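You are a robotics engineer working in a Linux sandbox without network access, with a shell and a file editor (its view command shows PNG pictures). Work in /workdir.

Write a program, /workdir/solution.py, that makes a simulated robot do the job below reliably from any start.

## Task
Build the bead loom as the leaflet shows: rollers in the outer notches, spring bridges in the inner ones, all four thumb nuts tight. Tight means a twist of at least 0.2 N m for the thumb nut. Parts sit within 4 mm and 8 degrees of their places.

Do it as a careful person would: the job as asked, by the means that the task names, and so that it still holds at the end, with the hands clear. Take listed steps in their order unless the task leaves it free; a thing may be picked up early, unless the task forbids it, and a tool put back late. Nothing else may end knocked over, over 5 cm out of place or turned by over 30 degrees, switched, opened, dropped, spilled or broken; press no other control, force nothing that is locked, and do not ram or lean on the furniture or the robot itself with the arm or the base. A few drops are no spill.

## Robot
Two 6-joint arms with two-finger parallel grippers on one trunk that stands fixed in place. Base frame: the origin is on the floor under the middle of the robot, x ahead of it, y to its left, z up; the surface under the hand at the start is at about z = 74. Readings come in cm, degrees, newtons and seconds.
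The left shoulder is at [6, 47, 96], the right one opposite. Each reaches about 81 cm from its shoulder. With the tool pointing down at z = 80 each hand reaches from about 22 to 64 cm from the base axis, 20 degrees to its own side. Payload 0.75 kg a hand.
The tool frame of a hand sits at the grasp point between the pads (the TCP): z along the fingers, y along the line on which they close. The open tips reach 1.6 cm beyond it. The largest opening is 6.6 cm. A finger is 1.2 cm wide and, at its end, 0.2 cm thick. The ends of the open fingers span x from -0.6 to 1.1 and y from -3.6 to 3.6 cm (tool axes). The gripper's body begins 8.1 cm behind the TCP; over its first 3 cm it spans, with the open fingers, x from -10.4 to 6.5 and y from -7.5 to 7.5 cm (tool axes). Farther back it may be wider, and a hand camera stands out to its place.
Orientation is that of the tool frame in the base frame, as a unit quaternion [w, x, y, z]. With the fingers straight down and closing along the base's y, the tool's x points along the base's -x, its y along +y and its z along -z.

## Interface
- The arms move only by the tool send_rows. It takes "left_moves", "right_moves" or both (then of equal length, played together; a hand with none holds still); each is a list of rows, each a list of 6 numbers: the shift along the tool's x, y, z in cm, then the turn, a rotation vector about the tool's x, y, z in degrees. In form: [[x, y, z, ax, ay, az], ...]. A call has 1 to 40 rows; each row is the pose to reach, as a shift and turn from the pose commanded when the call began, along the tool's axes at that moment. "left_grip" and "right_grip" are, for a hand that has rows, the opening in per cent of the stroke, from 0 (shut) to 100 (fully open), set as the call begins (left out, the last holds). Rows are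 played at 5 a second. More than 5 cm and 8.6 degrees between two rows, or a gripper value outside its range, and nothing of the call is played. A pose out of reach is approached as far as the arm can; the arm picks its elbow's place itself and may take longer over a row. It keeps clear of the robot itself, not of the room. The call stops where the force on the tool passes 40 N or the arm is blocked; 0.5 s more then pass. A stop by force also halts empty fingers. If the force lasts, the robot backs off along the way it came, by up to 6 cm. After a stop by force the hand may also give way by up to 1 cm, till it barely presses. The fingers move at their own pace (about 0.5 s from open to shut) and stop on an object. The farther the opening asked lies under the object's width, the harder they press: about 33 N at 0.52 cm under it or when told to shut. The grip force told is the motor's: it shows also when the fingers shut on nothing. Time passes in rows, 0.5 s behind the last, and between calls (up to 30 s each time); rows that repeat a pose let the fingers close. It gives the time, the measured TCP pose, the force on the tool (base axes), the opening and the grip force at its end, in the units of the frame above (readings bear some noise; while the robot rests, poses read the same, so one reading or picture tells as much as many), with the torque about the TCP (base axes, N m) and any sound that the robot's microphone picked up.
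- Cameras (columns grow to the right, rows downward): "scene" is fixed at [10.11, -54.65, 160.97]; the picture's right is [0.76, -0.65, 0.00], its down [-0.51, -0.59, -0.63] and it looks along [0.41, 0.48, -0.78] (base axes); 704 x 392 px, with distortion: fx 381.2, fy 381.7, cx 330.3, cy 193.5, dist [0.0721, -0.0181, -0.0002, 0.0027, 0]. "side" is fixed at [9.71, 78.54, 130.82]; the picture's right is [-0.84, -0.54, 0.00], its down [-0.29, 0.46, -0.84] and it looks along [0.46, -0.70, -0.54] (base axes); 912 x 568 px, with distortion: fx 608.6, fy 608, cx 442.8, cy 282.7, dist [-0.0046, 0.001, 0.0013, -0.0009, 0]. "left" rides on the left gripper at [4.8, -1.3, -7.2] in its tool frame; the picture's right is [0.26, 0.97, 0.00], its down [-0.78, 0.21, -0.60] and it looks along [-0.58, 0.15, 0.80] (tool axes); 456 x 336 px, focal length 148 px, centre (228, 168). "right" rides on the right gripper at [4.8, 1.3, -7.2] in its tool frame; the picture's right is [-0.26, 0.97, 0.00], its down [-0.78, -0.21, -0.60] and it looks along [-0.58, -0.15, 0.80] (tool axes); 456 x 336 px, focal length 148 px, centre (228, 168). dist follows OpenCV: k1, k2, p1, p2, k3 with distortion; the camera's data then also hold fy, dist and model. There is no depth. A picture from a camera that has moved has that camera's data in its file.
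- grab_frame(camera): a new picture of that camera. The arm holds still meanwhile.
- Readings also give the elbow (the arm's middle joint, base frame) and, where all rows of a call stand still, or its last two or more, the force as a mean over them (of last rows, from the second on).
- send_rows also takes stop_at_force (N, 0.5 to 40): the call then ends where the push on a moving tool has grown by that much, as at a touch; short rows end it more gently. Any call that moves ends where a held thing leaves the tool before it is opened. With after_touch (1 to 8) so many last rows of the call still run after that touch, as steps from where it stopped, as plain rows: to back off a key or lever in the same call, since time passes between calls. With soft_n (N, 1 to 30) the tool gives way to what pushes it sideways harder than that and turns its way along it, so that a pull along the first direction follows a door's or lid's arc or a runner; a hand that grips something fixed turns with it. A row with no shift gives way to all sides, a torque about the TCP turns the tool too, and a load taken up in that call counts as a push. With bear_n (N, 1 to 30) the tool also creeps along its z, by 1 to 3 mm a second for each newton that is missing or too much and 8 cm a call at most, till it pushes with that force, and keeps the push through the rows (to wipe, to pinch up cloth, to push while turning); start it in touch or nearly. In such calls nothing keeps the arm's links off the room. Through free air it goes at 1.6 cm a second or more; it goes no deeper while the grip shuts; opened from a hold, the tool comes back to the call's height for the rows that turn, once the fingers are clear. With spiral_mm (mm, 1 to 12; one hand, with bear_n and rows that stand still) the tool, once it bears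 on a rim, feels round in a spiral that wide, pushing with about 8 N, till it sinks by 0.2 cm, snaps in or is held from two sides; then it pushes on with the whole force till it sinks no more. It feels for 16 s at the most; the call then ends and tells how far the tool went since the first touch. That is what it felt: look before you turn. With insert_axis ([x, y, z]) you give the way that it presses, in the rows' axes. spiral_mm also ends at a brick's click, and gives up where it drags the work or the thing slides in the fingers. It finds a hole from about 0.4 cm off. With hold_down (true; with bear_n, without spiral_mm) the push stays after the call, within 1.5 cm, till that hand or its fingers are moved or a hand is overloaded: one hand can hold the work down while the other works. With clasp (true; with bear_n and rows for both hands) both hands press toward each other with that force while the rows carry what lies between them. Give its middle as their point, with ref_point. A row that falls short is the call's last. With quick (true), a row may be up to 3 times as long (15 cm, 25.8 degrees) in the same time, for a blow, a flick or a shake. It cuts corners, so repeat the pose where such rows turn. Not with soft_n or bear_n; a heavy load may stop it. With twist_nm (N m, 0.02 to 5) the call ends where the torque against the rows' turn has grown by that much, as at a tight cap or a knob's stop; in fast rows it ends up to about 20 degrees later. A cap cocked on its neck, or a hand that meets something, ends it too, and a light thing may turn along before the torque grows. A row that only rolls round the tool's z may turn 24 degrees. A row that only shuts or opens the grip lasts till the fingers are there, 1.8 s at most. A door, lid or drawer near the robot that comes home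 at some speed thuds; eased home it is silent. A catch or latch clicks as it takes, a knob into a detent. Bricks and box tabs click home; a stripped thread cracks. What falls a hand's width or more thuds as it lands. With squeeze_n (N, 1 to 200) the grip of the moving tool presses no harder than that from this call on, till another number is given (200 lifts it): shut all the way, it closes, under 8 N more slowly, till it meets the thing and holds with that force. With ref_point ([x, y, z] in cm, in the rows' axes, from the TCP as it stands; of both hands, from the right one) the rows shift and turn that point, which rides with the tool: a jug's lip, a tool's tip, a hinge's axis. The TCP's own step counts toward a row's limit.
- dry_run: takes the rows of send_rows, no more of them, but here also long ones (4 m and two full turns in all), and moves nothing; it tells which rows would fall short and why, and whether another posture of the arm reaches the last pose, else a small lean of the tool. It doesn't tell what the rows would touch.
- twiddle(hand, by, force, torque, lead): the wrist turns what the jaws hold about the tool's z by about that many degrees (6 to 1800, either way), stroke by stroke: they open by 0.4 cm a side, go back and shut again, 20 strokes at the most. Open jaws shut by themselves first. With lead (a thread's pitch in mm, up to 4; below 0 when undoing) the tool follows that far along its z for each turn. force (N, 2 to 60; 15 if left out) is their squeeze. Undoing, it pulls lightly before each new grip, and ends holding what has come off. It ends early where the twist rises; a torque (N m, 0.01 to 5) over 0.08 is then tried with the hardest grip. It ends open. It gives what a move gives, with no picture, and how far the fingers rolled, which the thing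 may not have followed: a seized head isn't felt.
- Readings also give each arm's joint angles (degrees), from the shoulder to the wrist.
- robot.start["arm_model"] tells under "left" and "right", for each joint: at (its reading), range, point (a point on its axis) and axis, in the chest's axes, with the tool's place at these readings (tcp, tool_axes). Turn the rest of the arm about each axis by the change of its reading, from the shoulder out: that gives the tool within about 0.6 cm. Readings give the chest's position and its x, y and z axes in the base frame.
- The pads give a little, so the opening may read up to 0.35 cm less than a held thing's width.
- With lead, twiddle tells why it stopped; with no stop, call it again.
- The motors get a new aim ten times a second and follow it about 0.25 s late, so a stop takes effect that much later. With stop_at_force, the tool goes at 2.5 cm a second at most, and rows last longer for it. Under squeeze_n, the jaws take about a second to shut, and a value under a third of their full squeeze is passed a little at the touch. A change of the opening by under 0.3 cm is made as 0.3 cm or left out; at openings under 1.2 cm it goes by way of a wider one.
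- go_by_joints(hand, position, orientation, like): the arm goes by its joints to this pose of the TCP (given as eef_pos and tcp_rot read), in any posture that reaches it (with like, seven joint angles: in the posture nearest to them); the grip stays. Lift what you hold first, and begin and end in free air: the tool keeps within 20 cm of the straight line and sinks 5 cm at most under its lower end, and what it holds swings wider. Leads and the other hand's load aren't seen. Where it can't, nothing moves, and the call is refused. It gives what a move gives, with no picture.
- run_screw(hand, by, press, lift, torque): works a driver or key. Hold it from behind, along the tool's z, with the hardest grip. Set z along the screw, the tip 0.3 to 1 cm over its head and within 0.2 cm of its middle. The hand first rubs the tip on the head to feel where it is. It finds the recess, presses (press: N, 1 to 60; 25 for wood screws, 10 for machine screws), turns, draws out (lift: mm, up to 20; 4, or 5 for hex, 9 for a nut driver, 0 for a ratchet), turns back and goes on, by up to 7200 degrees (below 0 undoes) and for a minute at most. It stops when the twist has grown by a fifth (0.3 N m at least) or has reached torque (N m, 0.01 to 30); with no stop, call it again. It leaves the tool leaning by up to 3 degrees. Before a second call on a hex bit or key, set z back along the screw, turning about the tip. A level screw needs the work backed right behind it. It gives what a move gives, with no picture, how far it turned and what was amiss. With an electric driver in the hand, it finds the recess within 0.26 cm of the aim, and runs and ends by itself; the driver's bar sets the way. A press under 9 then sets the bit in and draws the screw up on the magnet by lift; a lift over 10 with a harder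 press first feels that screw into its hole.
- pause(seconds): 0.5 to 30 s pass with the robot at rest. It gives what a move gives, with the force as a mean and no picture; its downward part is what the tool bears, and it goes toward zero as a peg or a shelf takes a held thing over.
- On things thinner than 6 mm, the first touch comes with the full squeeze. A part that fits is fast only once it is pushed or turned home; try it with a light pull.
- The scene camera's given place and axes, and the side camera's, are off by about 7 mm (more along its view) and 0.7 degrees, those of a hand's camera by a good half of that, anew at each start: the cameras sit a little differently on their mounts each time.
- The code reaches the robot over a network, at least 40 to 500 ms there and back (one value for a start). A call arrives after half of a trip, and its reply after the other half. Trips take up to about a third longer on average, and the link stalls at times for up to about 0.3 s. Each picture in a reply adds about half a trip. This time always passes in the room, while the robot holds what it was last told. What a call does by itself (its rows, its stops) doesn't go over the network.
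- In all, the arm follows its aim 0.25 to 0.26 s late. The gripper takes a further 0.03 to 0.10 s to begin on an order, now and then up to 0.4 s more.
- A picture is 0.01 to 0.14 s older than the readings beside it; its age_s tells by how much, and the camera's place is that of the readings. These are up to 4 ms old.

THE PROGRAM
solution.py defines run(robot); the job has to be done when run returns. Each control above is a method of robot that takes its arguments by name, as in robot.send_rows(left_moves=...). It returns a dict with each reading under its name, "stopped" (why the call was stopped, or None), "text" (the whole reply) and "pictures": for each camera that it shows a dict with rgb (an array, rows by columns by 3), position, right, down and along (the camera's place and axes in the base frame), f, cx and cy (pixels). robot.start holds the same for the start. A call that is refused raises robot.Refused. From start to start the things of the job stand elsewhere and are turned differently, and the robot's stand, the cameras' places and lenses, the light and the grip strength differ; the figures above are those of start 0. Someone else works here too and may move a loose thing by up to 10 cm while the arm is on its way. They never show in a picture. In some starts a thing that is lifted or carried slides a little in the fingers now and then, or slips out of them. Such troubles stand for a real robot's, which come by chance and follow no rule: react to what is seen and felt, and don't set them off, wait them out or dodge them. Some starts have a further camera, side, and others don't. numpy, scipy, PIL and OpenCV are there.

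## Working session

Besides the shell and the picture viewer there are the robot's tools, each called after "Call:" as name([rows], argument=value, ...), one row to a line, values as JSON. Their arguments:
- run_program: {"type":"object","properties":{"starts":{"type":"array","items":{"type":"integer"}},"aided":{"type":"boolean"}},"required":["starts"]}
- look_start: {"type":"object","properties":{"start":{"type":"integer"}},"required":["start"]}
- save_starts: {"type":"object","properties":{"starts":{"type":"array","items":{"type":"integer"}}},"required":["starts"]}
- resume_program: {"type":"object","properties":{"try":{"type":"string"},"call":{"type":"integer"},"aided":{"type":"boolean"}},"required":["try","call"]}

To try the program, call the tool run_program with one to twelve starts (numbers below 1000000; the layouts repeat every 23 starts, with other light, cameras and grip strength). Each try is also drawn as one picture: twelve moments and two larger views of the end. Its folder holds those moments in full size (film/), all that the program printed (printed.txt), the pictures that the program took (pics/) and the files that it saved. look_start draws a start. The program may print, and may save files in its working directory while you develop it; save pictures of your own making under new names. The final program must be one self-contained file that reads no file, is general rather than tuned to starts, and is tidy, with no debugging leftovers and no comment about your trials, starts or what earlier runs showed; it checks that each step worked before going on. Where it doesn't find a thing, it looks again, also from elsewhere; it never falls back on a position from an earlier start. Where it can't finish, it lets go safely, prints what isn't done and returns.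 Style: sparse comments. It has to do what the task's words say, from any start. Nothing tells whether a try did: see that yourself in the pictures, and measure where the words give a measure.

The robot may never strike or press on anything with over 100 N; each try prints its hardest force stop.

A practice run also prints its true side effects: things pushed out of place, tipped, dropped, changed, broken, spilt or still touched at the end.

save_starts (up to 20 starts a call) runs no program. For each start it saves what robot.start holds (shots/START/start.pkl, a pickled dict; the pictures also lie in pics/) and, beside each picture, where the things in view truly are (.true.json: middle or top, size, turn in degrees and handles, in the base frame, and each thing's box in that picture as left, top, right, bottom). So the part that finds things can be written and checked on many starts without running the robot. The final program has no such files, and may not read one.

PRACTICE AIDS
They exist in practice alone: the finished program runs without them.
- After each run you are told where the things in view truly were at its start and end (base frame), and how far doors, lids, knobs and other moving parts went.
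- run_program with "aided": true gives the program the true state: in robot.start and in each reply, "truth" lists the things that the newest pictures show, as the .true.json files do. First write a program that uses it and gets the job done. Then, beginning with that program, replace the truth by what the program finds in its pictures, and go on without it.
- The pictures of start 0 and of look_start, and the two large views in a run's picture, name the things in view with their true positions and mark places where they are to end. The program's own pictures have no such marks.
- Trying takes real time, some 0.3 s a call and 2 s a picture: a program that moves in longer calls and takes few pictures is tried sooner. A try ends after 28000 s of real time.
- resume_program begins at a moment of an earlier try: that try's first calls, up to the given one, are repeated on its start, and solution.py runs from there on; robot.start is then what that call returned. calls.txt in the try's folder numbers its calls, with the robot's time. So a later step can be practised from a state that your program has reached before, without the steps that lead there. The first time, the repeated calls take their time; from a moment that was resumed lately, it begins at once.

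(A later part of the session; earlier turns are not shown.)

```bash
cd /workdir && cat src/g_plan.py src/h_motion.py
```

```text
# ---------------------------------------------------------------- grasps

def hand_points(opening):
    """Points on the fingers and the gripper's body, each with the room that it needs."""
    rings = np.vstack([finger(opening, s, (0, 0.4, 0.8, 1.3, 1.9, 2.6, 3.3, 4.1, 5.0)) for s in SIGNS]).reshape(-1, 4, 3)
    fingers = np.vstack([(1 - t) * rings + t * np.roll(rings, 1, 1) for t in (0, 1 / 3, 2 / 3)]).reshape(-1, 3)
    knuckles = grid(np.linspace(-2.5, 3, 5), [s * (opening / 2 + y) for s in SIGNS for y in (0.7, 2.4)], [-4.5, -6.3])
    body = [grid(np.linspace(-3, 3, 5), np.linspace(-7.5, 7.5, 11), [-8.1]), grid([-3, 3], [-7.5, 7.5], [-11]),
            grid(np.linspace(-10.4, -4, 5), np.linspace(-3, 3, 5), [-8.1]), grid([-10.4], [-3, 3], [-12]),
            grid([4.5, 6.5], np.linspace(-3, 3, 5), [-7.0]), grid([-4, 0, 4], [-4, 0, 4], [-15, -20, -24])]
    P = np.vstack([fingers] + [b.reshape(-1, 3) for b in [knuckles] + body])
    return P, np.clip(0.1 + 0.07 * (TIP[2] - P[:, 2]), 0, 0.7)


def hand_gap(A, a_opening, B, b_opening):
    """The spare room between two hands."""
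    (P, p_need), (Q, q_need) = hand_points(a_opening), hand_points(b_opening)
    return (cdist(apply(A, P), apply(B, Q)) - 3 * (p_need[:, None] + q_need)).min()


class Grasp:
    """The tool's pose on a part before and after the fingers have squared it up, and how awkward that is."""

    def __init__(self, T, hold, width, opening, cost):
        self.T, self.hold, self.width, self.opening, self.cost = T, hold, width, min(opening, OPEN), cost


def pinches(kind):
    """Closing axis, width, play of the open jaws, the fingertips' places, and cost of each way to pinch a part."""
    if kind == 'cheek':
        yield Y, 1.8, 1.6, [(0, 0, 3.0)], 0
        yield Y, 1.8, 1.4, [(x, 0, z) for x in (-1.8, 1.8) for z in (2.2, 3.2)] + [(0, 0, 3.9), (0, 0, 1.6)], 6
        yield Z, SEAT_Z, 1.3, [(x, y, SEAT_Z / 2) for x in (-0.6, 0.6) for y in (-0.3, 0.3)], 5
    elif kind == 'roller':
        yield Y, 2.2, 1.2, [(0, 0, -0.25)], 0
        yield Y, 2.2, 1.0, [(x, 0, -0.25) for x in (-2, -1, 1, 2)], 6
    elif kind == 'bridge':
        yield Y, 1.2, 1.4, [(0, 0, 1.2)], 0
        yield Y, 1.2, 1.0, [(x, 0, 1.3) for x in (-2, -1, 1, 2)], 6
        yield Z, 2.9, 1.2, [(x, y, 1.45) for x in (-2.2, 2.2) for y in (-0.3, 0.3)], 5
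    elif kind == 'bar':
        yield Y, 1.8, 1.3, [(0, 0, 0.25), (0, 0, 0.85)], 0
        yield Y, 1.8, 0.9, [(x, 0, z) for x in (-1.2, 0, 1.2) for z in (0.4, 0.7)], 6
        yield X, 5.8, 0.8, [(0, y, 0.55) for y in (-0.3, 0.3)], 10
    else:
        for yaw in range(0, 180, 15):
            yield heading(yaw), 2.54, 1.2, [(0, 0, 0.55)], 0
            yield heading(yaw), 2.54, 0.9, [(0, 0, 0.9)], 6


@functools.cache
def grasps(kind):
    out, tip = [], TIP if kind != 'nut' else np.array([0.1, 0, TIP[2]])
    skews = [(s, pose(R=rot(X * s)) @ pose(-tip)) for s in ((0, -12, 12, -24, 24) if kind != 'nut' else (0, -12, 12))]
    for axis, width, play, points, cost in pinches(kind):
        for pitch, sign in itertools.product(range(0, 360, 10), SIGNS):
            A = frame(sign * axis, rot(axis * pitch) @ (Y if axis[2] else Z))
            for point, (skew, S) in itertools.product(points, skews):
                depth = ((point - SHAPES[kind].filling) @ A[:, 2]).max()
                if depth > 0.4 and (abs(skew) < 20 or width < 2.5):
                    out.append(Grasp(pose(point, A) @ S, pose(point - A @ tip, A), width,
                                     width + play + 0.04 * abs(skew), cost + 1.0 * abs(skew)))
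    return out


def symmetries(kind):
    """The turns after which a part looks the same."""
    turns = [rot(Z * t) for t in range(0, 360, 15 if kind == 'nut' else 180)]
    if kind == 'bar':
        turns += [R @ UPSIDE_DOWN for R in turns]
    return [pose(SHAPES[kind].middle - R @ SHAPES[kind].middle, R) for R in turns]


def tilt(T):
    return np.degrees(np.arccos(np.clip(-T[..., 2, 2], -1, 1)))


def crowding(scene, T, opening, part, part_pose):
    """The cost of the little room that the hand has at this pose and on its way down to it."""
    P, need = hand_points(opening)
    P = apply(T, P)
    P, need = np.vstack([P, P + 1.5 * Z, P + 4 * Z]), np.tile(need, 3)
    own = part.shape.distance(apply(inv(part_pose), P)) + 0.15
    spare = (np.minimum(scene.room(P, part), own) - need).min()
    return np.inf if spare < -0.25 else 100 * max(0.1 - spare, 0) + 6 * max(0.6 - spare, 0)


class Place:
    """Where a part may be put: a seat, a spot from which it can be taken anew, or the other hand's grasp."""

    def __init__(self, T, cost=0, most_tilt=55, seat=None, grasp=None):
        self.T, self.cost, self.most_tilt, self.seat, self.grasp = T, cost, most_tilt, seat, grasp


def awkwardness(arm, T, most_tilt, most_bank):
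    """The costs of tool poses; inf where the tool, or the line on which it closes, is too far out of level."""
    costs, ok = np.full(len(T), np.inf), (tilt(T) <= most_tilt) & (np.abs(T[:, 2, 1]) < most_bank)
    if ok.any():
        costs[ok] = arm.strain(T[ok]) + 0.2 * tilt(T[ok]) + 0.004 * tilt(T[ok]) ** 2
    return costs


def putting(arm, places, holds):
    return np.array([p.cost + awkwardness(arm, p.T @ holds, p.most_tilt, 0.3) for p in places]).reshape(len(places), len(holds))


def onward(arm, kind, poses, places):
    """Roughly what it would cost an arm to take a part from each of these poses to one of the places."""
    holds = np.array([g.hold for g in grasps(kind) if g.cost < 6])
    ends = putting(arm, places, holds).min(0, initial=np.inf)
    holds, ends = holds[ends < np.inf], ends[ends < np.inf]
    return np.array([(awkwardness(arm, T @ holds, 55, 0.1) + ends).min(initial=np.inf) for T in poses])


def takings(arm, part, failures):
    """The grasps in which an arm can take a part, their costs, and the tool's poses on the part."""
    if part.on is arm:
        return [arm.grasp], np.zeros(1), inv(part.T)[None]
    options = grasps(part.kind)
    A = part.T @ np.array([g.T for g in options])
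    costs = awkwardness(arm, A, 64, 0.65) + [g.cost for g in options]
    for T in failures:
        costs += 15 * (np.abs(A - T).max((1, 2)) < 0.6)
    keep = np.flatnonzero(costs < np.inf)
    return [options[i] for i in keep], costs[keep], np.array([options[i].hold for i in keep]).reshape(-1, 4, 4)


def best_plan(scene, arm, part, places, failures):
    """The cheapest grasp that both takes a part and puts it in one of these places: cost, grasp, place."""
    options, first, holds = takings(arm, part, failures)
    costs = first + putting(arm, places, holds)
    best, at_source, budget = (np.inf, None, None), {}, 600
    for k in np.argsort(costs, axis=None):
        i, j = divmod(k, len(options))
        place, g, cost = places[i], options[j], costs[i, j]
        if cost >= best[0] or budget < 0:
            break
        if g not in at_source:
            at_source[g] = 0 if part.on is arm else crowding(scene, part.T @ g.T, g.opening, part, part.T)
            budget -= 0.25
        if cost + at_source[g] < best[0]:
            cost += at_source[g] + crowding(scene, place.T @ holds[j], g.width + 0.7, part, place.T)
            best, budget = min(best, (cost, g, place), key=lambda o: o[0]), budget - 1
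    return best


def best_meeting(giver, hold, opening, taker, kind):
    """The cost and the place in the air at which the other hand takes a held part by its sides, from its top."""
    best = (np.inf, None)
    for g in grasps(kind):
        if abs(g.T[2, 1]) > 0.01 or tilt(g.T) > 35 or g.cost > 6 or angle(g.T[:3, 2], hold[:3, 2]) < 60:
            continue
        spare = hand_gap(hold, opening, g.T, g.opening)
        cost = 0.3 * tilt(g.T) + 25 * max(0.5 - spare, 0)
        if spare > -1.5 and cost < best[0]:
            axes = frame(hold[:3, 2] - g.T[:3, 2], hold[:3, 2] + g.T[:3, 2])
            turns = [rot(v) @ frame(-giver.side * Y, -Z) @ axes.T for v in itertools.product((-15, 0, 15), (0, -20, -40), [0])]
            H = np.array([pose([x, y, TABLE + 17], R) for R in turns for x in (36, 42) for y in (-6, 0, 6)])
            costs = cost + giver.strain(H @ hold) + taker.strain(H @ g.T) + taker.strain(H @ g.T @ pose(-6 * Z))
            if costs.min() < best[0]:
                best = (costs.min(), Place(H[costs.argmin()], grasp=g))
    return best


def best_handover(scene, giver, taker, part, failures):
    """Like best_plan, for a part that one hand can't turn upright."""
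    options, first, holds = takings(giver, part, failures)
    best, budget = (np.inf, None, None), 30
    for j in np.argsort(first)[:400]:
        g = options[j]
        cost = 150 + first[j] + (0 if part.on is giver else crowding(scene, part.T @ g.T, g.opening, part, part.T))
        if cost < best[0] and budget:
            more, place = best_meeting(giver, holds[j], g.opening, taker, part.kind)
            best, budget = min(best, (cost + more, g, place), key=lambda o: o[0]), budget - 1
    return best


# ---------------------------------------------------------------- moving the arms

class Trouble(Exception):
    """A step did not work."""


class Arm(Chain):
    """Moves the tool to true poses, leading each joint's command through its friction."""

    FRICTION = np.array([0.14, 0.76, 0.3, 0.1, 0.1, 0.1])

    def __init__(self, link, name):
        super().__init__(link.state, name)
        self.link, self.sag, self.fix = link, np.zeros(6), np.zeros(6)
        self.held = self.grasp = self.origin = None
        self.lose_track()

    def read(self, what):
        return self.link.state[f'{self.name}_{what}']

    def reading(self):
        return reading_of(self.link.state, self.name)

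    def tool(self):
        T = self.true(self.reading())
        return screw(T, self.fix, T[:3, 3])

    def wanted(self, T):
        return self.aim(screw(T, -self.fix, T[:3, 3]))

    def home(self):
        return pose([32, 40 * self.side, 98], downward(0))

    def within_reach(self, T):
        toward = unit((self.shoulder - T[:3, 3]) * [1, 1, 0])
        for _ in range(80):
            if self.joints(self.wanted(T))[2] >= self.LIMITS[0, 2] - 4:
                break
            T = shifted(T, 0.25 * toward)
        return T

    def error(self, T, point=TIP):
        return apply(self.tool(), point) - apply(T, point)

    def settle(self, T, within, point=TIP, tries=3):
        """Goes to a pose, and again till this point of the tool is that near its place across."""
        for _ in range(tries):
            self.go(T, pace=1.0, hold=0)
            error = self.error(T, point)
            if np.hypot(*error[:2]) < within and abs(error[2]) < 0.25:
                break

    def rise(self, height, pace=1.5, **options):
        return self.go(self.within_reach(shifted(self.tool(), height * Z)), pace=pace, hold=0, **options)

    def grip(self, opening):
        self.stay(1, **self.jaws(opening))

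    def jaws(self, opening):
        return {} if opening is None else {self.name + '_grip': float(np.clip(100 * opening / OPEN, 0, 100))}

    def stay(self, rows, **options):
        reply = self.link.call('send_rows', **{self.name + '_moves': [[0.0] * 6] * rows}, **options)
        if reply['stopped'] or 'bear_n' in options:
            self.lose_track()
        return reply

    def twist(self):
        """The torque against a clockwise roll."""
        return -self.reading()[:3, 2] @ self.read('wrist_torque')

    def roll(self, by, step, sink=0.0, hold=0, **options):
        """Turns the tool about its own axis in rows of this many degrees, sinking along it."""
        n = int(abs(by) / step) + 1
        rows = [[0, 0, float(sink * t), 0, 0, float(by * t)] for t in np.minimum(np.arange(1, n + hold + 1) / n, 1)]
        reply = self.link.call('send_rows', **{self.name + '_moves': rows}, **options)
        self.command = self.joints(self.forward(self.command) @ pose(sink * Z, rot(Z * by)))
        if reply['stopped']:
            self.lose_track()
        return reply

    def line(self, A, B, pace):
        """Poses from A to B, easing in and out, with the wrist rolling the way that it can."""
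        first, last = self.joints(A)[5], self.joints(B)[5]
        span = max(np.linalg.norm(B[:3, 3] - A[:3, 3]) / pace, angle(A[:3, 2], B[:3, 2]) / 6, abs(last - first) / 6)
        n = int(span + 1) + 2 * (span > 2)
        speed = np.minimum(np.minimum(np.arange(n), np.arange(n)[::-1]) + 1, 3)
        poses = [A]
        for t in np.cumsum(speed) / speed.sum():
            T = (1 - t) * A + t * B
            T = pose(T[:3, 3], frame(poses[-1][:3, 1], T[:3, 2]))
            roll = (1 - t) * first + t * last - self.joints(T)[5]
            poses.append(T @ pose(R=rot(Z * roll)))
        return poses[1:]

    def go(self, *targets, pace=3.5, grip=None, **options):
        """Goes through these true poses in straight lines."""
        path = [self.reading()]
        for T in targets:
            path += self.line(path[-1], self.wanted(T), pace)
        return self.link.play({self: path}, **self.jaws(grip), **options)

    def commands(self, path):
        """The joint commands that take the arm along these readings."""
        q, out = self.joints(np.array(path)), [self.command]
        for before, want in zip(q, q[1:]):
            self.lead = np.clip(self.lead + (want - before) * self.FRICTION / 0.1, -self.FRICTION, self.FRICTION)
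            step = want + self.lead + self.sag - out[-1]
            shift, turn = gap(self.forward(out[-1]), self.forward(out[-1] + step))
            n = int(max(shift / 4.6, turn / 8.0)) + 1
            out += list(out[-1] + np.outer(np.arange(1, n + 1) / n, step))
        return out

    def arrive(self, origin, command, free):
        """Learns from where the arm has come to rest how its joints stick and, in free air, how they sag."""
        now, before = self.joints(self.reading()), self.joints(origin)
        rest, way = command - self.sag - now, now - before
        moved = (np.abs(self.lead) == self.FRICTION) & ((np.abs(way) > 1) | (way * np.sign(self.lead) > 0.12))
        self.command, self.lead = command, np.where(moved, self.lead, np.clip(rest, -self.FRICTION, self.FRICTION))
        if free:
            self.sag = self.sag + (rest - self.lead) * (1.0 if self.lost or np.abs(way).max() > 12 else 0.45)
            self.lost = False

    def lose_track(self):
        """After a call in which the robot chose the command itself."""
        self.command, self.lead, self.lost = self.joints(self.reading()) + self.sag, np.zeros(6), True


class Link:
    """The robot, with its latest readings."""

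    def __init__(self, robot):
        self.robot, self.state = robot, dict(robot.start)

    def call(self, control, **arguments):
        try:
            reply = getattr(self.robot, control)(**arguments)
        except self.robot.Refused as refusal:
            raise Trouble(f'the robot refused a call: {refusal}') from refusal
        self.state.update(reply)
        return reply

    def play(self, paths, hold=1, free=True, **options):
        """Takes each arm along its path of readings; free says that the tools end touching nothing."""
        courses = {arm: arm.commands(path) for arm, path in paths.items()}
        length = max(map(len, courses.values())) + hold
        for i in range(0, length - 1, 40):
            for arm, course in courses.items():
                origin, *poses = map(arm.forward, (course + course[-1:] * length)[:length][i:i + 41])
                steps = [inv(origin) @ T for T in poses]
                options[arm.name + '_moves'] = [np.r_[T[:3, 3], rotvec(T)].tolist() for T in steps]
            reply = self.call('send_rows', **options)
            if reply['stopped']:
                for arm in paths:
                    arm.lose_track()
                return reply
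        for arm, path in paths.items():
            arm.arrive(path[0], courses[arm][-1], free)
        return reply
```

```bash
cd /workdir && cat src/i_job.py
```

```text
# ---------------------------------------------------------------- looking, reaching, taking

# x, y (on the arm's own side), z, heading (outward) and forward tilt of the views that survey the table
SURVEY = [(30, 40, 97, 0, 0), (34, 24, 92, 65, 0), (46, 42, 93, 75, 0), (53, 42, 94, 0, 20), (44, 36, 92, -10, 8),
          (50, 28, 93, -90, 0), (44, 15, 92, -90, 10), (36, 8, 92, -25, 10), (33, 20, 90, -10, 0)]
SAFE = TABLE + STUD_TOP + 1.8


class Worker:
    """The two arms with what they know of the table."""

    def __init__(self, robot):
        self.link, self.segment = Link(robot), Segmenter(WEIGHTS)
        self.arms = [Arm(self.link, name) for name in ('left', 'right')]
        self.scene, self.failures, self.random = None, [], np.random.default_rng(0)

    def other(self, arm):
        return self.arms[arm is self.arms[0]]

    def picture(self, arm):
        picture = self.link.call('grab_frame', camera=arm.name)['pictures'][arm.name]
        if arm.mount is None:
            arm.mount = given_mount(picture, arm.reading())
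        return View(picture, arm, arm.reading(), arm.read('opening'), self.segment(picture['rgb']))

    def viewpoint(self, arm, x, y, z, yaw, lean):
        """A survey pose; while parts are missing, each time a somewhat different one."""
        T = pose([x, arm.side * y, z + 3 * bool(self.scene and y < 30)], downward(arm.side * yaw) @ rot(Y * -lean))
        for _ in range(20 if self.scene and len(self.scene.parts) < sum(COUNTS.values()) else 0):
            other = screw(T, self.random.uniform(-1, 1, 6) * [5, 6, 1.5, 6, 6, 30], T[:3, 3])
            if arm.strain(other) < 12 and self.scene.room(apply(other, hand_points(OPEN)[0])).min() > 6:
                return other
        return T

    def survey(self):
        views = []
        for arm in self.arms:
            self.park(arm)
        for arm in self.arms:
            own, arm.fix = [], np.zeros(6)
            for row in SURVEY:
                arm.go(self.viewpoint(arm, *row), grip=OPEN)
                own.append(self.picture(arm))
            arm.go(arm.home())
            if not self.scene:
                arm.mount = find_mount(own, arm.mount)
            views += own
        self.scene = Scene(views, self.scene)

    def look(self, arm, trust=0.12):
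        if arm.held:
            self.check_grip(arm)
        view = self.picture(arm)
        if not self.scene.update(view):
            raise Trouble('the base is not where it was')
        arm.fix = offset(arm.true(view.reading), view.tool)
        if arm.held:
            self.refit_held(arm.held, view, trust)
        return view

    def refit_held(self, part, view, trust):
        """Finds a part in the fingers anew; a new pose has to fit better than the old one by the share trust."""
        pro, contra = view.votes(part.kind)
        tries = [Body(part.kind, pose(TIP + [x, 0, z], rot(Y * pitch)) @ pose(-TIP) @ part.T, part.on)
                 for x in (0, -0.4, 0.4) for z in (0, -0.4, 0.4) for pitch in (0, -12, 12)]
        tries.sort(key=lambda b: (contra - pro)[view.mask(b) > 0].sum())
        found, length = view.support(part, [])
        results = [(found + (trust - 0.4) * length, part.T)]
        for body in [Body(part.kind, part.T, part.on)] + tries[:2]:
            adjust([view], [body], {body: (part.T, [0.4, 0.06, 0.4, 2, 8, 2], view.tool[:3, :3])},
                   [6, 4, 3, 2, 2], play=0)
            found, length = view.support(body, [])
            results.append((found - 0.4 * length, body.T))
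        part.T = max(results, key=lambda r: r[0])[1]

    def check_grip(self, arm):
        if arm.read('opening') < 0.35:
            part, arm.held = arm.held, None
            self.scene.parts.remove(part)
            raise Trouble(f'the {part.kind} has slipped out')

    def move(self, arm, *targets, **options):
        reply = arm.go(*targets, **options)
        if arm.held:
            self.check_grip(arm)
        if reply['stopped']:
            raise Trouble('the hand was stopped: ' + reply['stopped'])

    def travel(self, arm, T, grip=None):
        """Takes the hand to a pose: straight where the way is clear, else over the top of everything."""
        P, need = hand_points(max(grip or 0, arm.read('opening')))
        if arm.held:
            P = np.vstack([P, apply(arm.held.T, arm.held.shape.edges[::4, :3])])
            need = np.r_[need, np.full(len(P) - len(need), 0.3)]
        A = arm.tool()

        def raised(B):
            return arm.within_reach(shifted(B, Z * max(SAFE - apply(B, P)[:, 2].min(), 0)))

        def spare(stops):
            poses = [B for a, b in zip(stops, stops[1:]) for B in arm.line(a, b, 2)]
            return (self.scene.room(np.vstack([apply(B, P) for B in poses])).reshape(len(poses), -1) - need).min()

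        if spare([A, T]) > (0.6 if gap(A, T)[0] < 8 else 4):
            stops = [T]
        else:
            stops = [raised(A), raised(T)]
            back = raised(pose(0.5 * (A + T)[:3, 3] * [0, 1, 1] + [38, 0, 2], downward(-20 * arm.side)))
            if spare(stops) < min(0, spare([stops[0], back, stops[1]]) - 1):
                stops.insert(1, back)
            stops.append(T)
        stops = [b for a, b in zip([A] + stops, stops) if b is stops[-1] or max(gap(a, b)) > 0.3]
        if grip is not None and len(stops) > 1:
            self.move(arm, stops.pop(0), hold=0)
        if gap(A, T)[0] > 12:
            arm.fix = np.zeros(6)
        self.move(arm, *stops, grip=grip, pace=2.5 if arm.held else 3.5)

    def park(self, arm):
        if not self.scene:
            arm.go(arm.home(), grip=OPEN)
        elif gap(arm.tool(), arm.home())[0] > 3:
            self.travel(arm, arm.home(), None if arm.held else OPEN)

    def overlook(self, arm, T):
        """Looks at the place of a grasp from just over it."""
        P, need = hand_points(OPEN)
        spot = arm.within_reach(shifted(T, 3 * Z - 4 * T[:3, 2]))
        while (self.scene.room(apply(spot, P)) - need).min() < 0.6 and spot[2, 3] < SAFE + 4:
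            spot = arm.within_reach(shifted(spot, Z))
        self.travel(arm, spot, OPEN)
        return self.look(arm)

    def inspect(self, arm, part, T):
        view = self.overlook(arm, T)
        if part not in self.scene.parts:
            raise Trouble(f'the {part.kind} is no longer where it was')
        self.scene.parts.remove(part)
        body, (_, fill, edges) = self.scene.locate(part.kind, part.centre(), [view], part.T)
        if fill < 0.5 or edges < 0.3:
            raise Trouble(f'the {part.kind} does not look as it should')
        part.T = body.T
        self.scene.parts.append(part)

    def descend(self, arm, T, opening, height):
        """Lowers the open fingers to a grasp from this high over it."""
        self.travel(arm, arm.within_reach(shifted(T, (height + 1) * Z)), opening)
        arm.settle(shifted(T, height * Z), 0.15)
        self.move(arm, T, pace=0.8)
        if abs(arm.error(T)[2]) > 0.12 or np.linalg.norm(arm.error(T)) > 0.22:
            self.move(arm, T, free=abs(arm.error(T)[2]) < 0.3)
        if arm.error(T)[2] > 0.5:
            raise Trouble('the fingers do not get down')

    def close_on(self, arm, part, g):
        for again in (True, False):
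            missed = inv(part.pose() @ g.T) @ arm.tool()
            arm.grip(0)
            if -0.45 < arm.read('opening') - g.width < 0.3:
                break
            wide = arm.read('opening') > g.width
            arm.grip(g.opening)
            if not (wide and again):
                raise Trouble(f'the fingers did not close on the {part.kind}')
            arm.rise(0.25)
        part.T = inv(shifted(g.hold, g.hold[:3, :3] @ (missed[:3, 3] * [1, 0, 1])))
        part.on, arm.held, arm.grasp = arm, part, g

    def take(self, arm, part, g):
        T = part.T @ g.T
        self.failures.append(T)
        arm.origin = part.T
        self.descend(arm, T, g.opening, min(part.centre()[2] + part.shape.middle[2] - apply(T, TIP)[2] + 0.7, 3))
        self.close_on(arm, part, g)
        arm.rise(3)
        self.check_grip(arm)
        self.failures.pop()

    def release(self, arm, play=0.8):
        part, arm.held = arm.held, None
        part.T, part.on = part.pose(), None
        arm.grip(arm.read('opening') + play)
        return part

    def set_down(self, arm, T):
        part = arm.held
        self.travel(arm, arm.within_reach(shifted(T @ inv(part.T), 2.5 * Z)))
        self.check_grip(arm)
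        view = self.picture(arm)
        if self.scene.update(view):
            arm.fix = offset(arm.true(view.reading), view.tool)
        self.refit_held(part, view, 0.06)
        A = T @ inv(part.T)
        self.move(arm, shifted(A, 0.5 * Z), pace=1)
        self.move(arm, shifted(A, -0.2 * Z), pace=0.3, free=False)
        self.release(arm, 1.0)
        part.T = self.scene.resting(part.kind, T[:3, :3], part.centre())
        arm.rise(4)

    def hand_over(self, giver, place):
        part, taker, g = giver.held, self.other(giver), place.grasp
        self.park(taker)
        self.travel(giver, place.T @ inv(part.T))
        self.move(giver, place.T @ inv(part.T))
        seen = Body(part.kind, part.pose())
        self.travel(taker, seen.T @ g.T @ pose(-12 * Z), OPEN)
        for back, spread, reaches in ((6, 0.8, [16, 12, 9, 6, 4, 3, 2]), (3.5, 0.3, [7, 5, 3, 2])):
            self.move(taker, seen.T @ g.T @ pose(-back * Z), pace=1.5)
            view = self.picture(taker)
            view.tool = taker.tool()
            adjust([view], [seen], {seen: (seen.T, [spread] * 3 + [4 * spread] * 3, np.eye(3))}, reaches, play=0)
            found, length = view.support(seen, [])
            if found < 0.3 * length:
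                raise Trouble(f'the other hand does not see the {part.kind}')
        self.move(taker, seen.T @ g.T, pace=0.8, grip=g.opening + 0.6)
        taker.settle(seen.T @ g.T, 0.2, tries=2)
        self.check_grip(giver)
        self.close_on(taker, seen, g)
        part.on, part.T, taker.held, giver.held = taker, seen.T, part, None
        taker.origin = giver.origin
        giver.grip(giver.read('opening') + 1.4)
        giver.go(giver.tool() @ pose(-7 * Z), pace=1.2)
        self.park(giver)
        self.look(taker, 0)
```

```bash
cd /workdir && cat src/j_build.py
```

```text
# ---------------------------------------------------------------- the job

STUDS = np.array([(s * STUD_X, t * STUD_Y, 0) for s in SIGNS for t in SIGNS])
BAR_Z = POCKET + SEAT_Z
NUT_Z = BAR_Z + 1.1
# The heights over its seat at which a part may catch on its way down, each with the turn that takes it past.
HURDLES = {'cheek': [(STUD_TOP - POCKET, 0), (PLATE - POCKET, 0)], 'roller': [(1.45, 0), (0.5, 0)],
           'bridge': [(SEAT_Z - NOTCH_Z, 0)], 'bar': [(STUD_TOP - BAR_Z, 0), (1.6, 6), (0.67, -3)],
           'nut': [(STUD_TOP - NUT_Z, 0)]}
THREAD, PITCH = 0.63, 0.1
NUT_GRIP, NUT_OPENING, STROKE = 8.4, 3.5, 324
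# heading and length of a shift, and a turn
WIGGLE = [(0, 0, 3), (0, 0, -3), (90, 0.2, 2), (0, 0.25, -2), (270, 0.2, 2), (180, 0.25, -2), (90, 0.1, 0)]


class Seat:
    """A part's place on the base."""

    def __init__(self, kind, x, y, z):
        self.kind, self.part, self.threaded, self.tight = kind, None, False, False
        self.T = pose((x, y, z), rot(Z * 90 * (y == 0)))


def all_seats():
    return ([Seat('cheek', x, y, POCKET) for x, y, _ in STUDS]
            + [Seat('roller', s * (STUD_X + NOTCH_X), 0, POCKET + NOTCH_Z + 0.39) for s in SIGNS]
            + [Seat('bridge', s * (STUD_X - NOTCH_X), 0, POCKET + NOTCH_Z) for s in SIGNS]
            + [Seat('bar', x, y, BAR_Z) for x, y, _ in STUDS]
            + [Seat('nut', x, y, NUT_Z) for x, y, _ in STUDS])


def on_table(states, P):
    """Points of the base, for each of its states (x, y, yaw)."""
    x, y, yaw = (states[..., i, None] for i in range(3))
    flat = x + 1j * y + np.exp(1j * np.radians(yaw)) * (P[:, 0] + 1j * P[:, 1])
    return np.stack([flat.real, flat.imag, TABLE + P[:, 2] + 0 * x], -1)


class Job(Worker):
    def __init__(self, robot):
        super().__init__(robot)
        self.seats, self.detours, self.base_moves = all_seats(), 0, 0

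    # ---- bringing the base within reach

    def base_state(self):
        return np.r_[self.scene.base.T[:2, 3], rotvec(self.scene.base.T)[2]]

    def base_stretch(self, states):
        P = on_table(states, STUDS + 12 * Z)
        return np.min([arm.stretch(P) for arm in self.arms], 0).max(-1)

    def base_is_placed(self):
        now = self.base_state()
        lenient = bool(self.scene.seated()) or self.base_moves > 2
        return self.base_stretch(now) < 57.3 + 1.7 * lenient and abs(abs(now[2]) - 90) < 25 + 15 * lenient

    def base_route(self):
        """States of the base that lead to where each arm reaches one end, brushing as little as can be."""
        scene, now = self.scene, self.base_state()
        G = grid(*AREA, TABLE + np.array([0.6, 1.6])).reshape(-1, 3)
        taken = (scene.room(G, scene.base) < 0.1).reshape(len(AREA[0]), -1, 2).any(2)
        field = CELL * (ndimage.distance_transform_edt(~taken) - ndimage.distance_transform_edt(taken))
        rim = scene.base.shape.edges[scene.base.shape.edges[:, 2] == 0][::3]

        def clash(states):
            cells = (on_table(states, rim)[..., :2] - G[0, :2]) / CELL
            room = ndimage.map_coordinates(field, np.moveaxis(cells, -1, 0), order=1, mode='nearest').min(-1)
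            return 2 * np.maximum(1.5 - room, 0) ** 2 + np.maximum(scene.front + 8 - states[..., 0], 0) ** 2

        def path(vias, goal, n):
            t = np.linspace(0, 1, n)[:, None]
            return (1 - t) ** 2 * now + 2 * t * (1 - t) * vias[..., None, :] + t ** 2 * goal

        routes = []
        for yaw in (-270, -90, 90, 270):
            if abs(yaw - now[2]) < 110:
                goals = grid(np.arange(26, 46.0), np.arange(-14, 15.0), yaw + np.arange(-10, 11, 5)).reshape(-1, 3)
                costs = (2 * clash(goals) + np.maximum(self.base_stretch(goals) - 54, 0) ** 2
                         + np.linalg.norm((goals - now) * [0.1, 0.1, 0.01], axis=1) + 0.05 * np.abs(goals[:, 2] - yaw))
                goal = goals[costs.argmin()]
                bends = grid(*[np.arange(-12, 13, 2)] * 2, np.linspace(-0.5, 0.5, 5) * (goal - now)[2]).reshape(-1, 3)
                vias = (now + goal) / 2 + bends
                clashes = clash(path(vias, goal, 16))
                costs = clashes.max(1) + clashes.mean(1) + np.linalg.norm(bends * [0.1, 0.1, 0.01], axis=1)
                n = int(np.linalg.norm((goal - now) * [1.5, 1.5, 0.4]) + np.abs(bends[costs.argmin(), :2]).sum()) + 4
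                routes.append((costs.min() + 0.03 * abs(yaw - now[2]), path(vias[costs.argmin()], goal, n)))
        return min(routes, key=lambda r: r[0])[1]

    def handles(self, arm, route):
        """Ways for an arm to hold a stud along a route: how far it gets, cost, which stud, the tool's poses."""
        base, start, out = self.scene.base, self.scene.base.T, []
        P, need = hand_points(3.2)
        for k, stud in enumerate(STUDS):
            tops = [b.T[2, 3] + (0.9 if b.kind == 'nut' else b.shape.high[2] + 0.4) for b in self.scene.seated()
                    if np.hypot(*(b.T[:3, 3] - stud)[:2]) < 1]
            points = on_table(route, (stud + max(tops + [3.8]) * Z)[None])[:, 0]
            radial = np.degrees(np.arctan2(*(points[len(route) // 2] - arm.shoulder)[1::-1]))
            for swing, lean in itertools.product((-30, 0, 30), (10, 25, 40, 50)):
                R = downward(radial + swing) @ rot(Y * -lean)
                poses = np.array([pose(p - R @ (TIP - 0.01 * lean * Z), R) for p in points])
                strain, reached = arm.strain(poses), 0
                for i in list(range(0, len(route) - 1, 4)) + [len(route) - 1]:
                    base.T = pose([*route[i, :2], TABLE], rot(Z * route[i, 2]))
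                    if np.isinf(strain[i]) or (self.scene.room(apply(poses[i], P)) - need).min() < 0.1:
                        break
                    reached = i
                base.T = start
                if reached:
                    out.append((reached, strain[:reached + 1].max() + 0.1 * abs(lean - 25) + 0.05 * abs(swing), k, poses))
        return out

    def move_base(self):
        """Slides the base with a stud in each hand, or in one where only one arm reaches it."""
        route, self.base_moves = self.base_route(), self.base_moves + 1
        choices = [self.handles(arm, route) for arm in self.arms]
        best = (np.inf, {})
        for pair in itertools.product(*choices):
            (a_end, a_cost, a_stud, A), (b_end, b_cost, b_stud, B) = pair
            cost = a_cost + b_cost - 0.5 * np.linalg.norm(STUDS[a_stud] - STUDS[b_stud])
            ends = range(min(a_end, b_end), 0, -4) if a_stud != b_stud else ()
            if ends and cost - 100 * ends[0] / len(route) < best[0]:
                clear = [hand_gap(A[i], 3.2, B[i], 3.2) > 1 for i in range(0, ends[0] + 4, 4) if i < len(route)]
                end = ends[0] if all(clear) else 4 * (clear.index(False) - 1)
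                if end > 0 and cost - 100 * end / len(route) < best[0]:
                    best = (cost - 100 * end / len(route), dict(zip(self.arms, (A[:end + 1], B[:end + 1]))))
        if not best[1]:
            singles = [(cost - end, arm, poses[:min(end, 10) + 1]) for arm, options in zip(self.arms, choices)
                       for end, cost, _, poses in options]
            if not singles:
                raise Trouble('no hand gets at the base')
            best = (0, dict([min(singles, key=lambda o: o[0])[1:]]))
        holds, planned = best[1], self.scene.base.T
        for arm, poses in holds.items():
            self.travel(arm, arm.within_reach(shifted(poses[0], 7 * Z - 3 * poses[0][:3, 2])), OPEN)
            self.look(arm)
            shift = apply(self.scene.base.T @ inv(planned), apply(poses[0], TIP)) - apply(poses[0], TIP)
            self.move(arm, arm.within_reach(shifted(poses[0], shift + 6 * Z)), hold=0, grip=3.6)
            self.move(arm, shifted(poses[0], shift), pace=1.5)
            arm.grip(0)
            if arm.read('opening') < 0.25:
                raise Trouble('the fingers did not close on the stud')
        paths = {arm: [arm.reading()] + [arm.wanted(shifted(T, arm.error(poses[0]))) for T in poses[1:]]
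                 for arm, poses in holds.items()}
        self.link.play(paths, free=False)
        for arm in holds:
            arm.grip(arm.read('opening') + 1.6)
        for arm in list(holds)[::-1]:
            arm.rise(7)
            arm.go(arm.home(), grip=OPEN)
        self.survey()

    # ---- choosing what to do next

    def seat_places(self, kind):
        most = 45 if kind in ('roller', 'bridge') else 55
        return [Place(self.scene.base.T @ seat.T @ S, 0, most, seat) for seat in self.seats
                if seat.kind == kind and not seat.part for S in symmetries(kind)]

    def spare_places(self, arm, part):
        """Spots where a part can be put so as to be taken better, by an arm that has a seat left for it."""
        kind, scene = part.kind, self.scene
        open_seats = [apply(scene.base.T, s.T[:3, 3]) for s in self.seats if s.kind == kind and not s.part]
        takers = {min(self.arms, key=lambda a: a.stretch(p)) for p in open_seats}
        spots = scene.free_spots(part.shape.high[0] + 0.3, part)
        if not len(spots):
            return []
        costs = (np.maximum(np.min([a.stretch(spots + 4 * Z) for a in takers], 0) - 52, 0) ** 2
                 + np.maximum(arm.stretch(spots + 4 * Z) - 55, 0) + np.maximum(scene.front + 12 - spots[:, 0], 0)
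                 + 0.05 * np.linalg.norm(spots - part.centre(), axis=1) + np.maximum(6 - scene.clutter(spots + 9 * Z) / 2, 0)
                 + 3 * (spots[:, 2] == TABLE) + 15 * (spots[:, 2] > TABLE + MAT) + 10 * self.detours)
        chosen = []
        for _ in range(4):
            chosen.append((spots[costs.argmin()], costs.min()))
            costs[np.linalg.norm(spots - chosen[-1][0], axis=1) < 7] += 1000
        places, turns = [], symmetries(kind)[::3 if kind == 'nut' else 1]
        for rest in STAGES[kind]:
            poses = [scene.resting(kind, rot(Z * yaw) @ rest, spot) for spot, _ in chosen for yaw in range(0, 360, 30)]
            goals = places if rest is ON_SIDE else self.seat_places(kind)
            ahead = np.min([onward(a, kind, poses, goals) for a in takers or self.arms], 0)
            ahead = np.minimum(ahead, 150) if rest is UPRIGHT else ahead + 15
            places += [Place(T @ S, 45 + chosen[i // 12][1] + ahead[i]) for i, T in enumerate(poses) for S in turns
                       if ahead[i] < np.inf]
        return places

    def plan(self, arm, part, enough=50):
        best = best_plan(self.scene, arm, part, self.seat_places(part.kind), self.failures)
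        if best[0] > enough:
            best = min(best, best_plan(self.scene, arm, part, self.spare_places(arm, part), self.failures),
                       key=lambda o: o[0])
        if best[0] == np.inf > enough:
            best = best_handover(self.scene, arm, self.other(arm), part, self.failures)
        return best

    def fit_part(self, kind):
        """Takes the handiest loose part of this kind to a seat, or a step nearer to one."""
        parts = [b for b in self.scene.loose() if b.kind == kind]
        if not parts:
            raise Trouble(f'no loose {kind} is in sight')
        for enough in (np.inf, 50):
            (cost, g, place), arm, part = min(((self.plan(a, b, enough), a, b) for a in self.arms for b in parts),
                                              key=lambda o: o[0][0])
            if cost <= 50:
                break
        if not g:
            raise Trouble(f'there is no way to take a {kind}')
        self.park(self.other(arm))
        self.inspect(arm, part, part.T @ g.T)
        _, g, place = self.plan(arm, part)
        if not g:
            raise Trouble(f'there is no way to take the {kind}')
        self.take(arm, part, g)
        self.look(arm, 0)
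        self.deliver(arm)

    def deliver(self, arm):
        _, _, place = self.plan(arm, arm.held, 70)
        if not place:
            raise Trouble(f'there is nowhere to put the {arm.held.kind}')
        if place.seat:
            self.insert(arm, place.seat, inv(self.scene.base.T) @ place.T)
            self.detours = 0
        elif place.grasp:
            self.hand_over(arm, place)
            self.deliver(self.other(arm))
        else:
            self.set_down(arm, place.T)
            self.detours += 1
```

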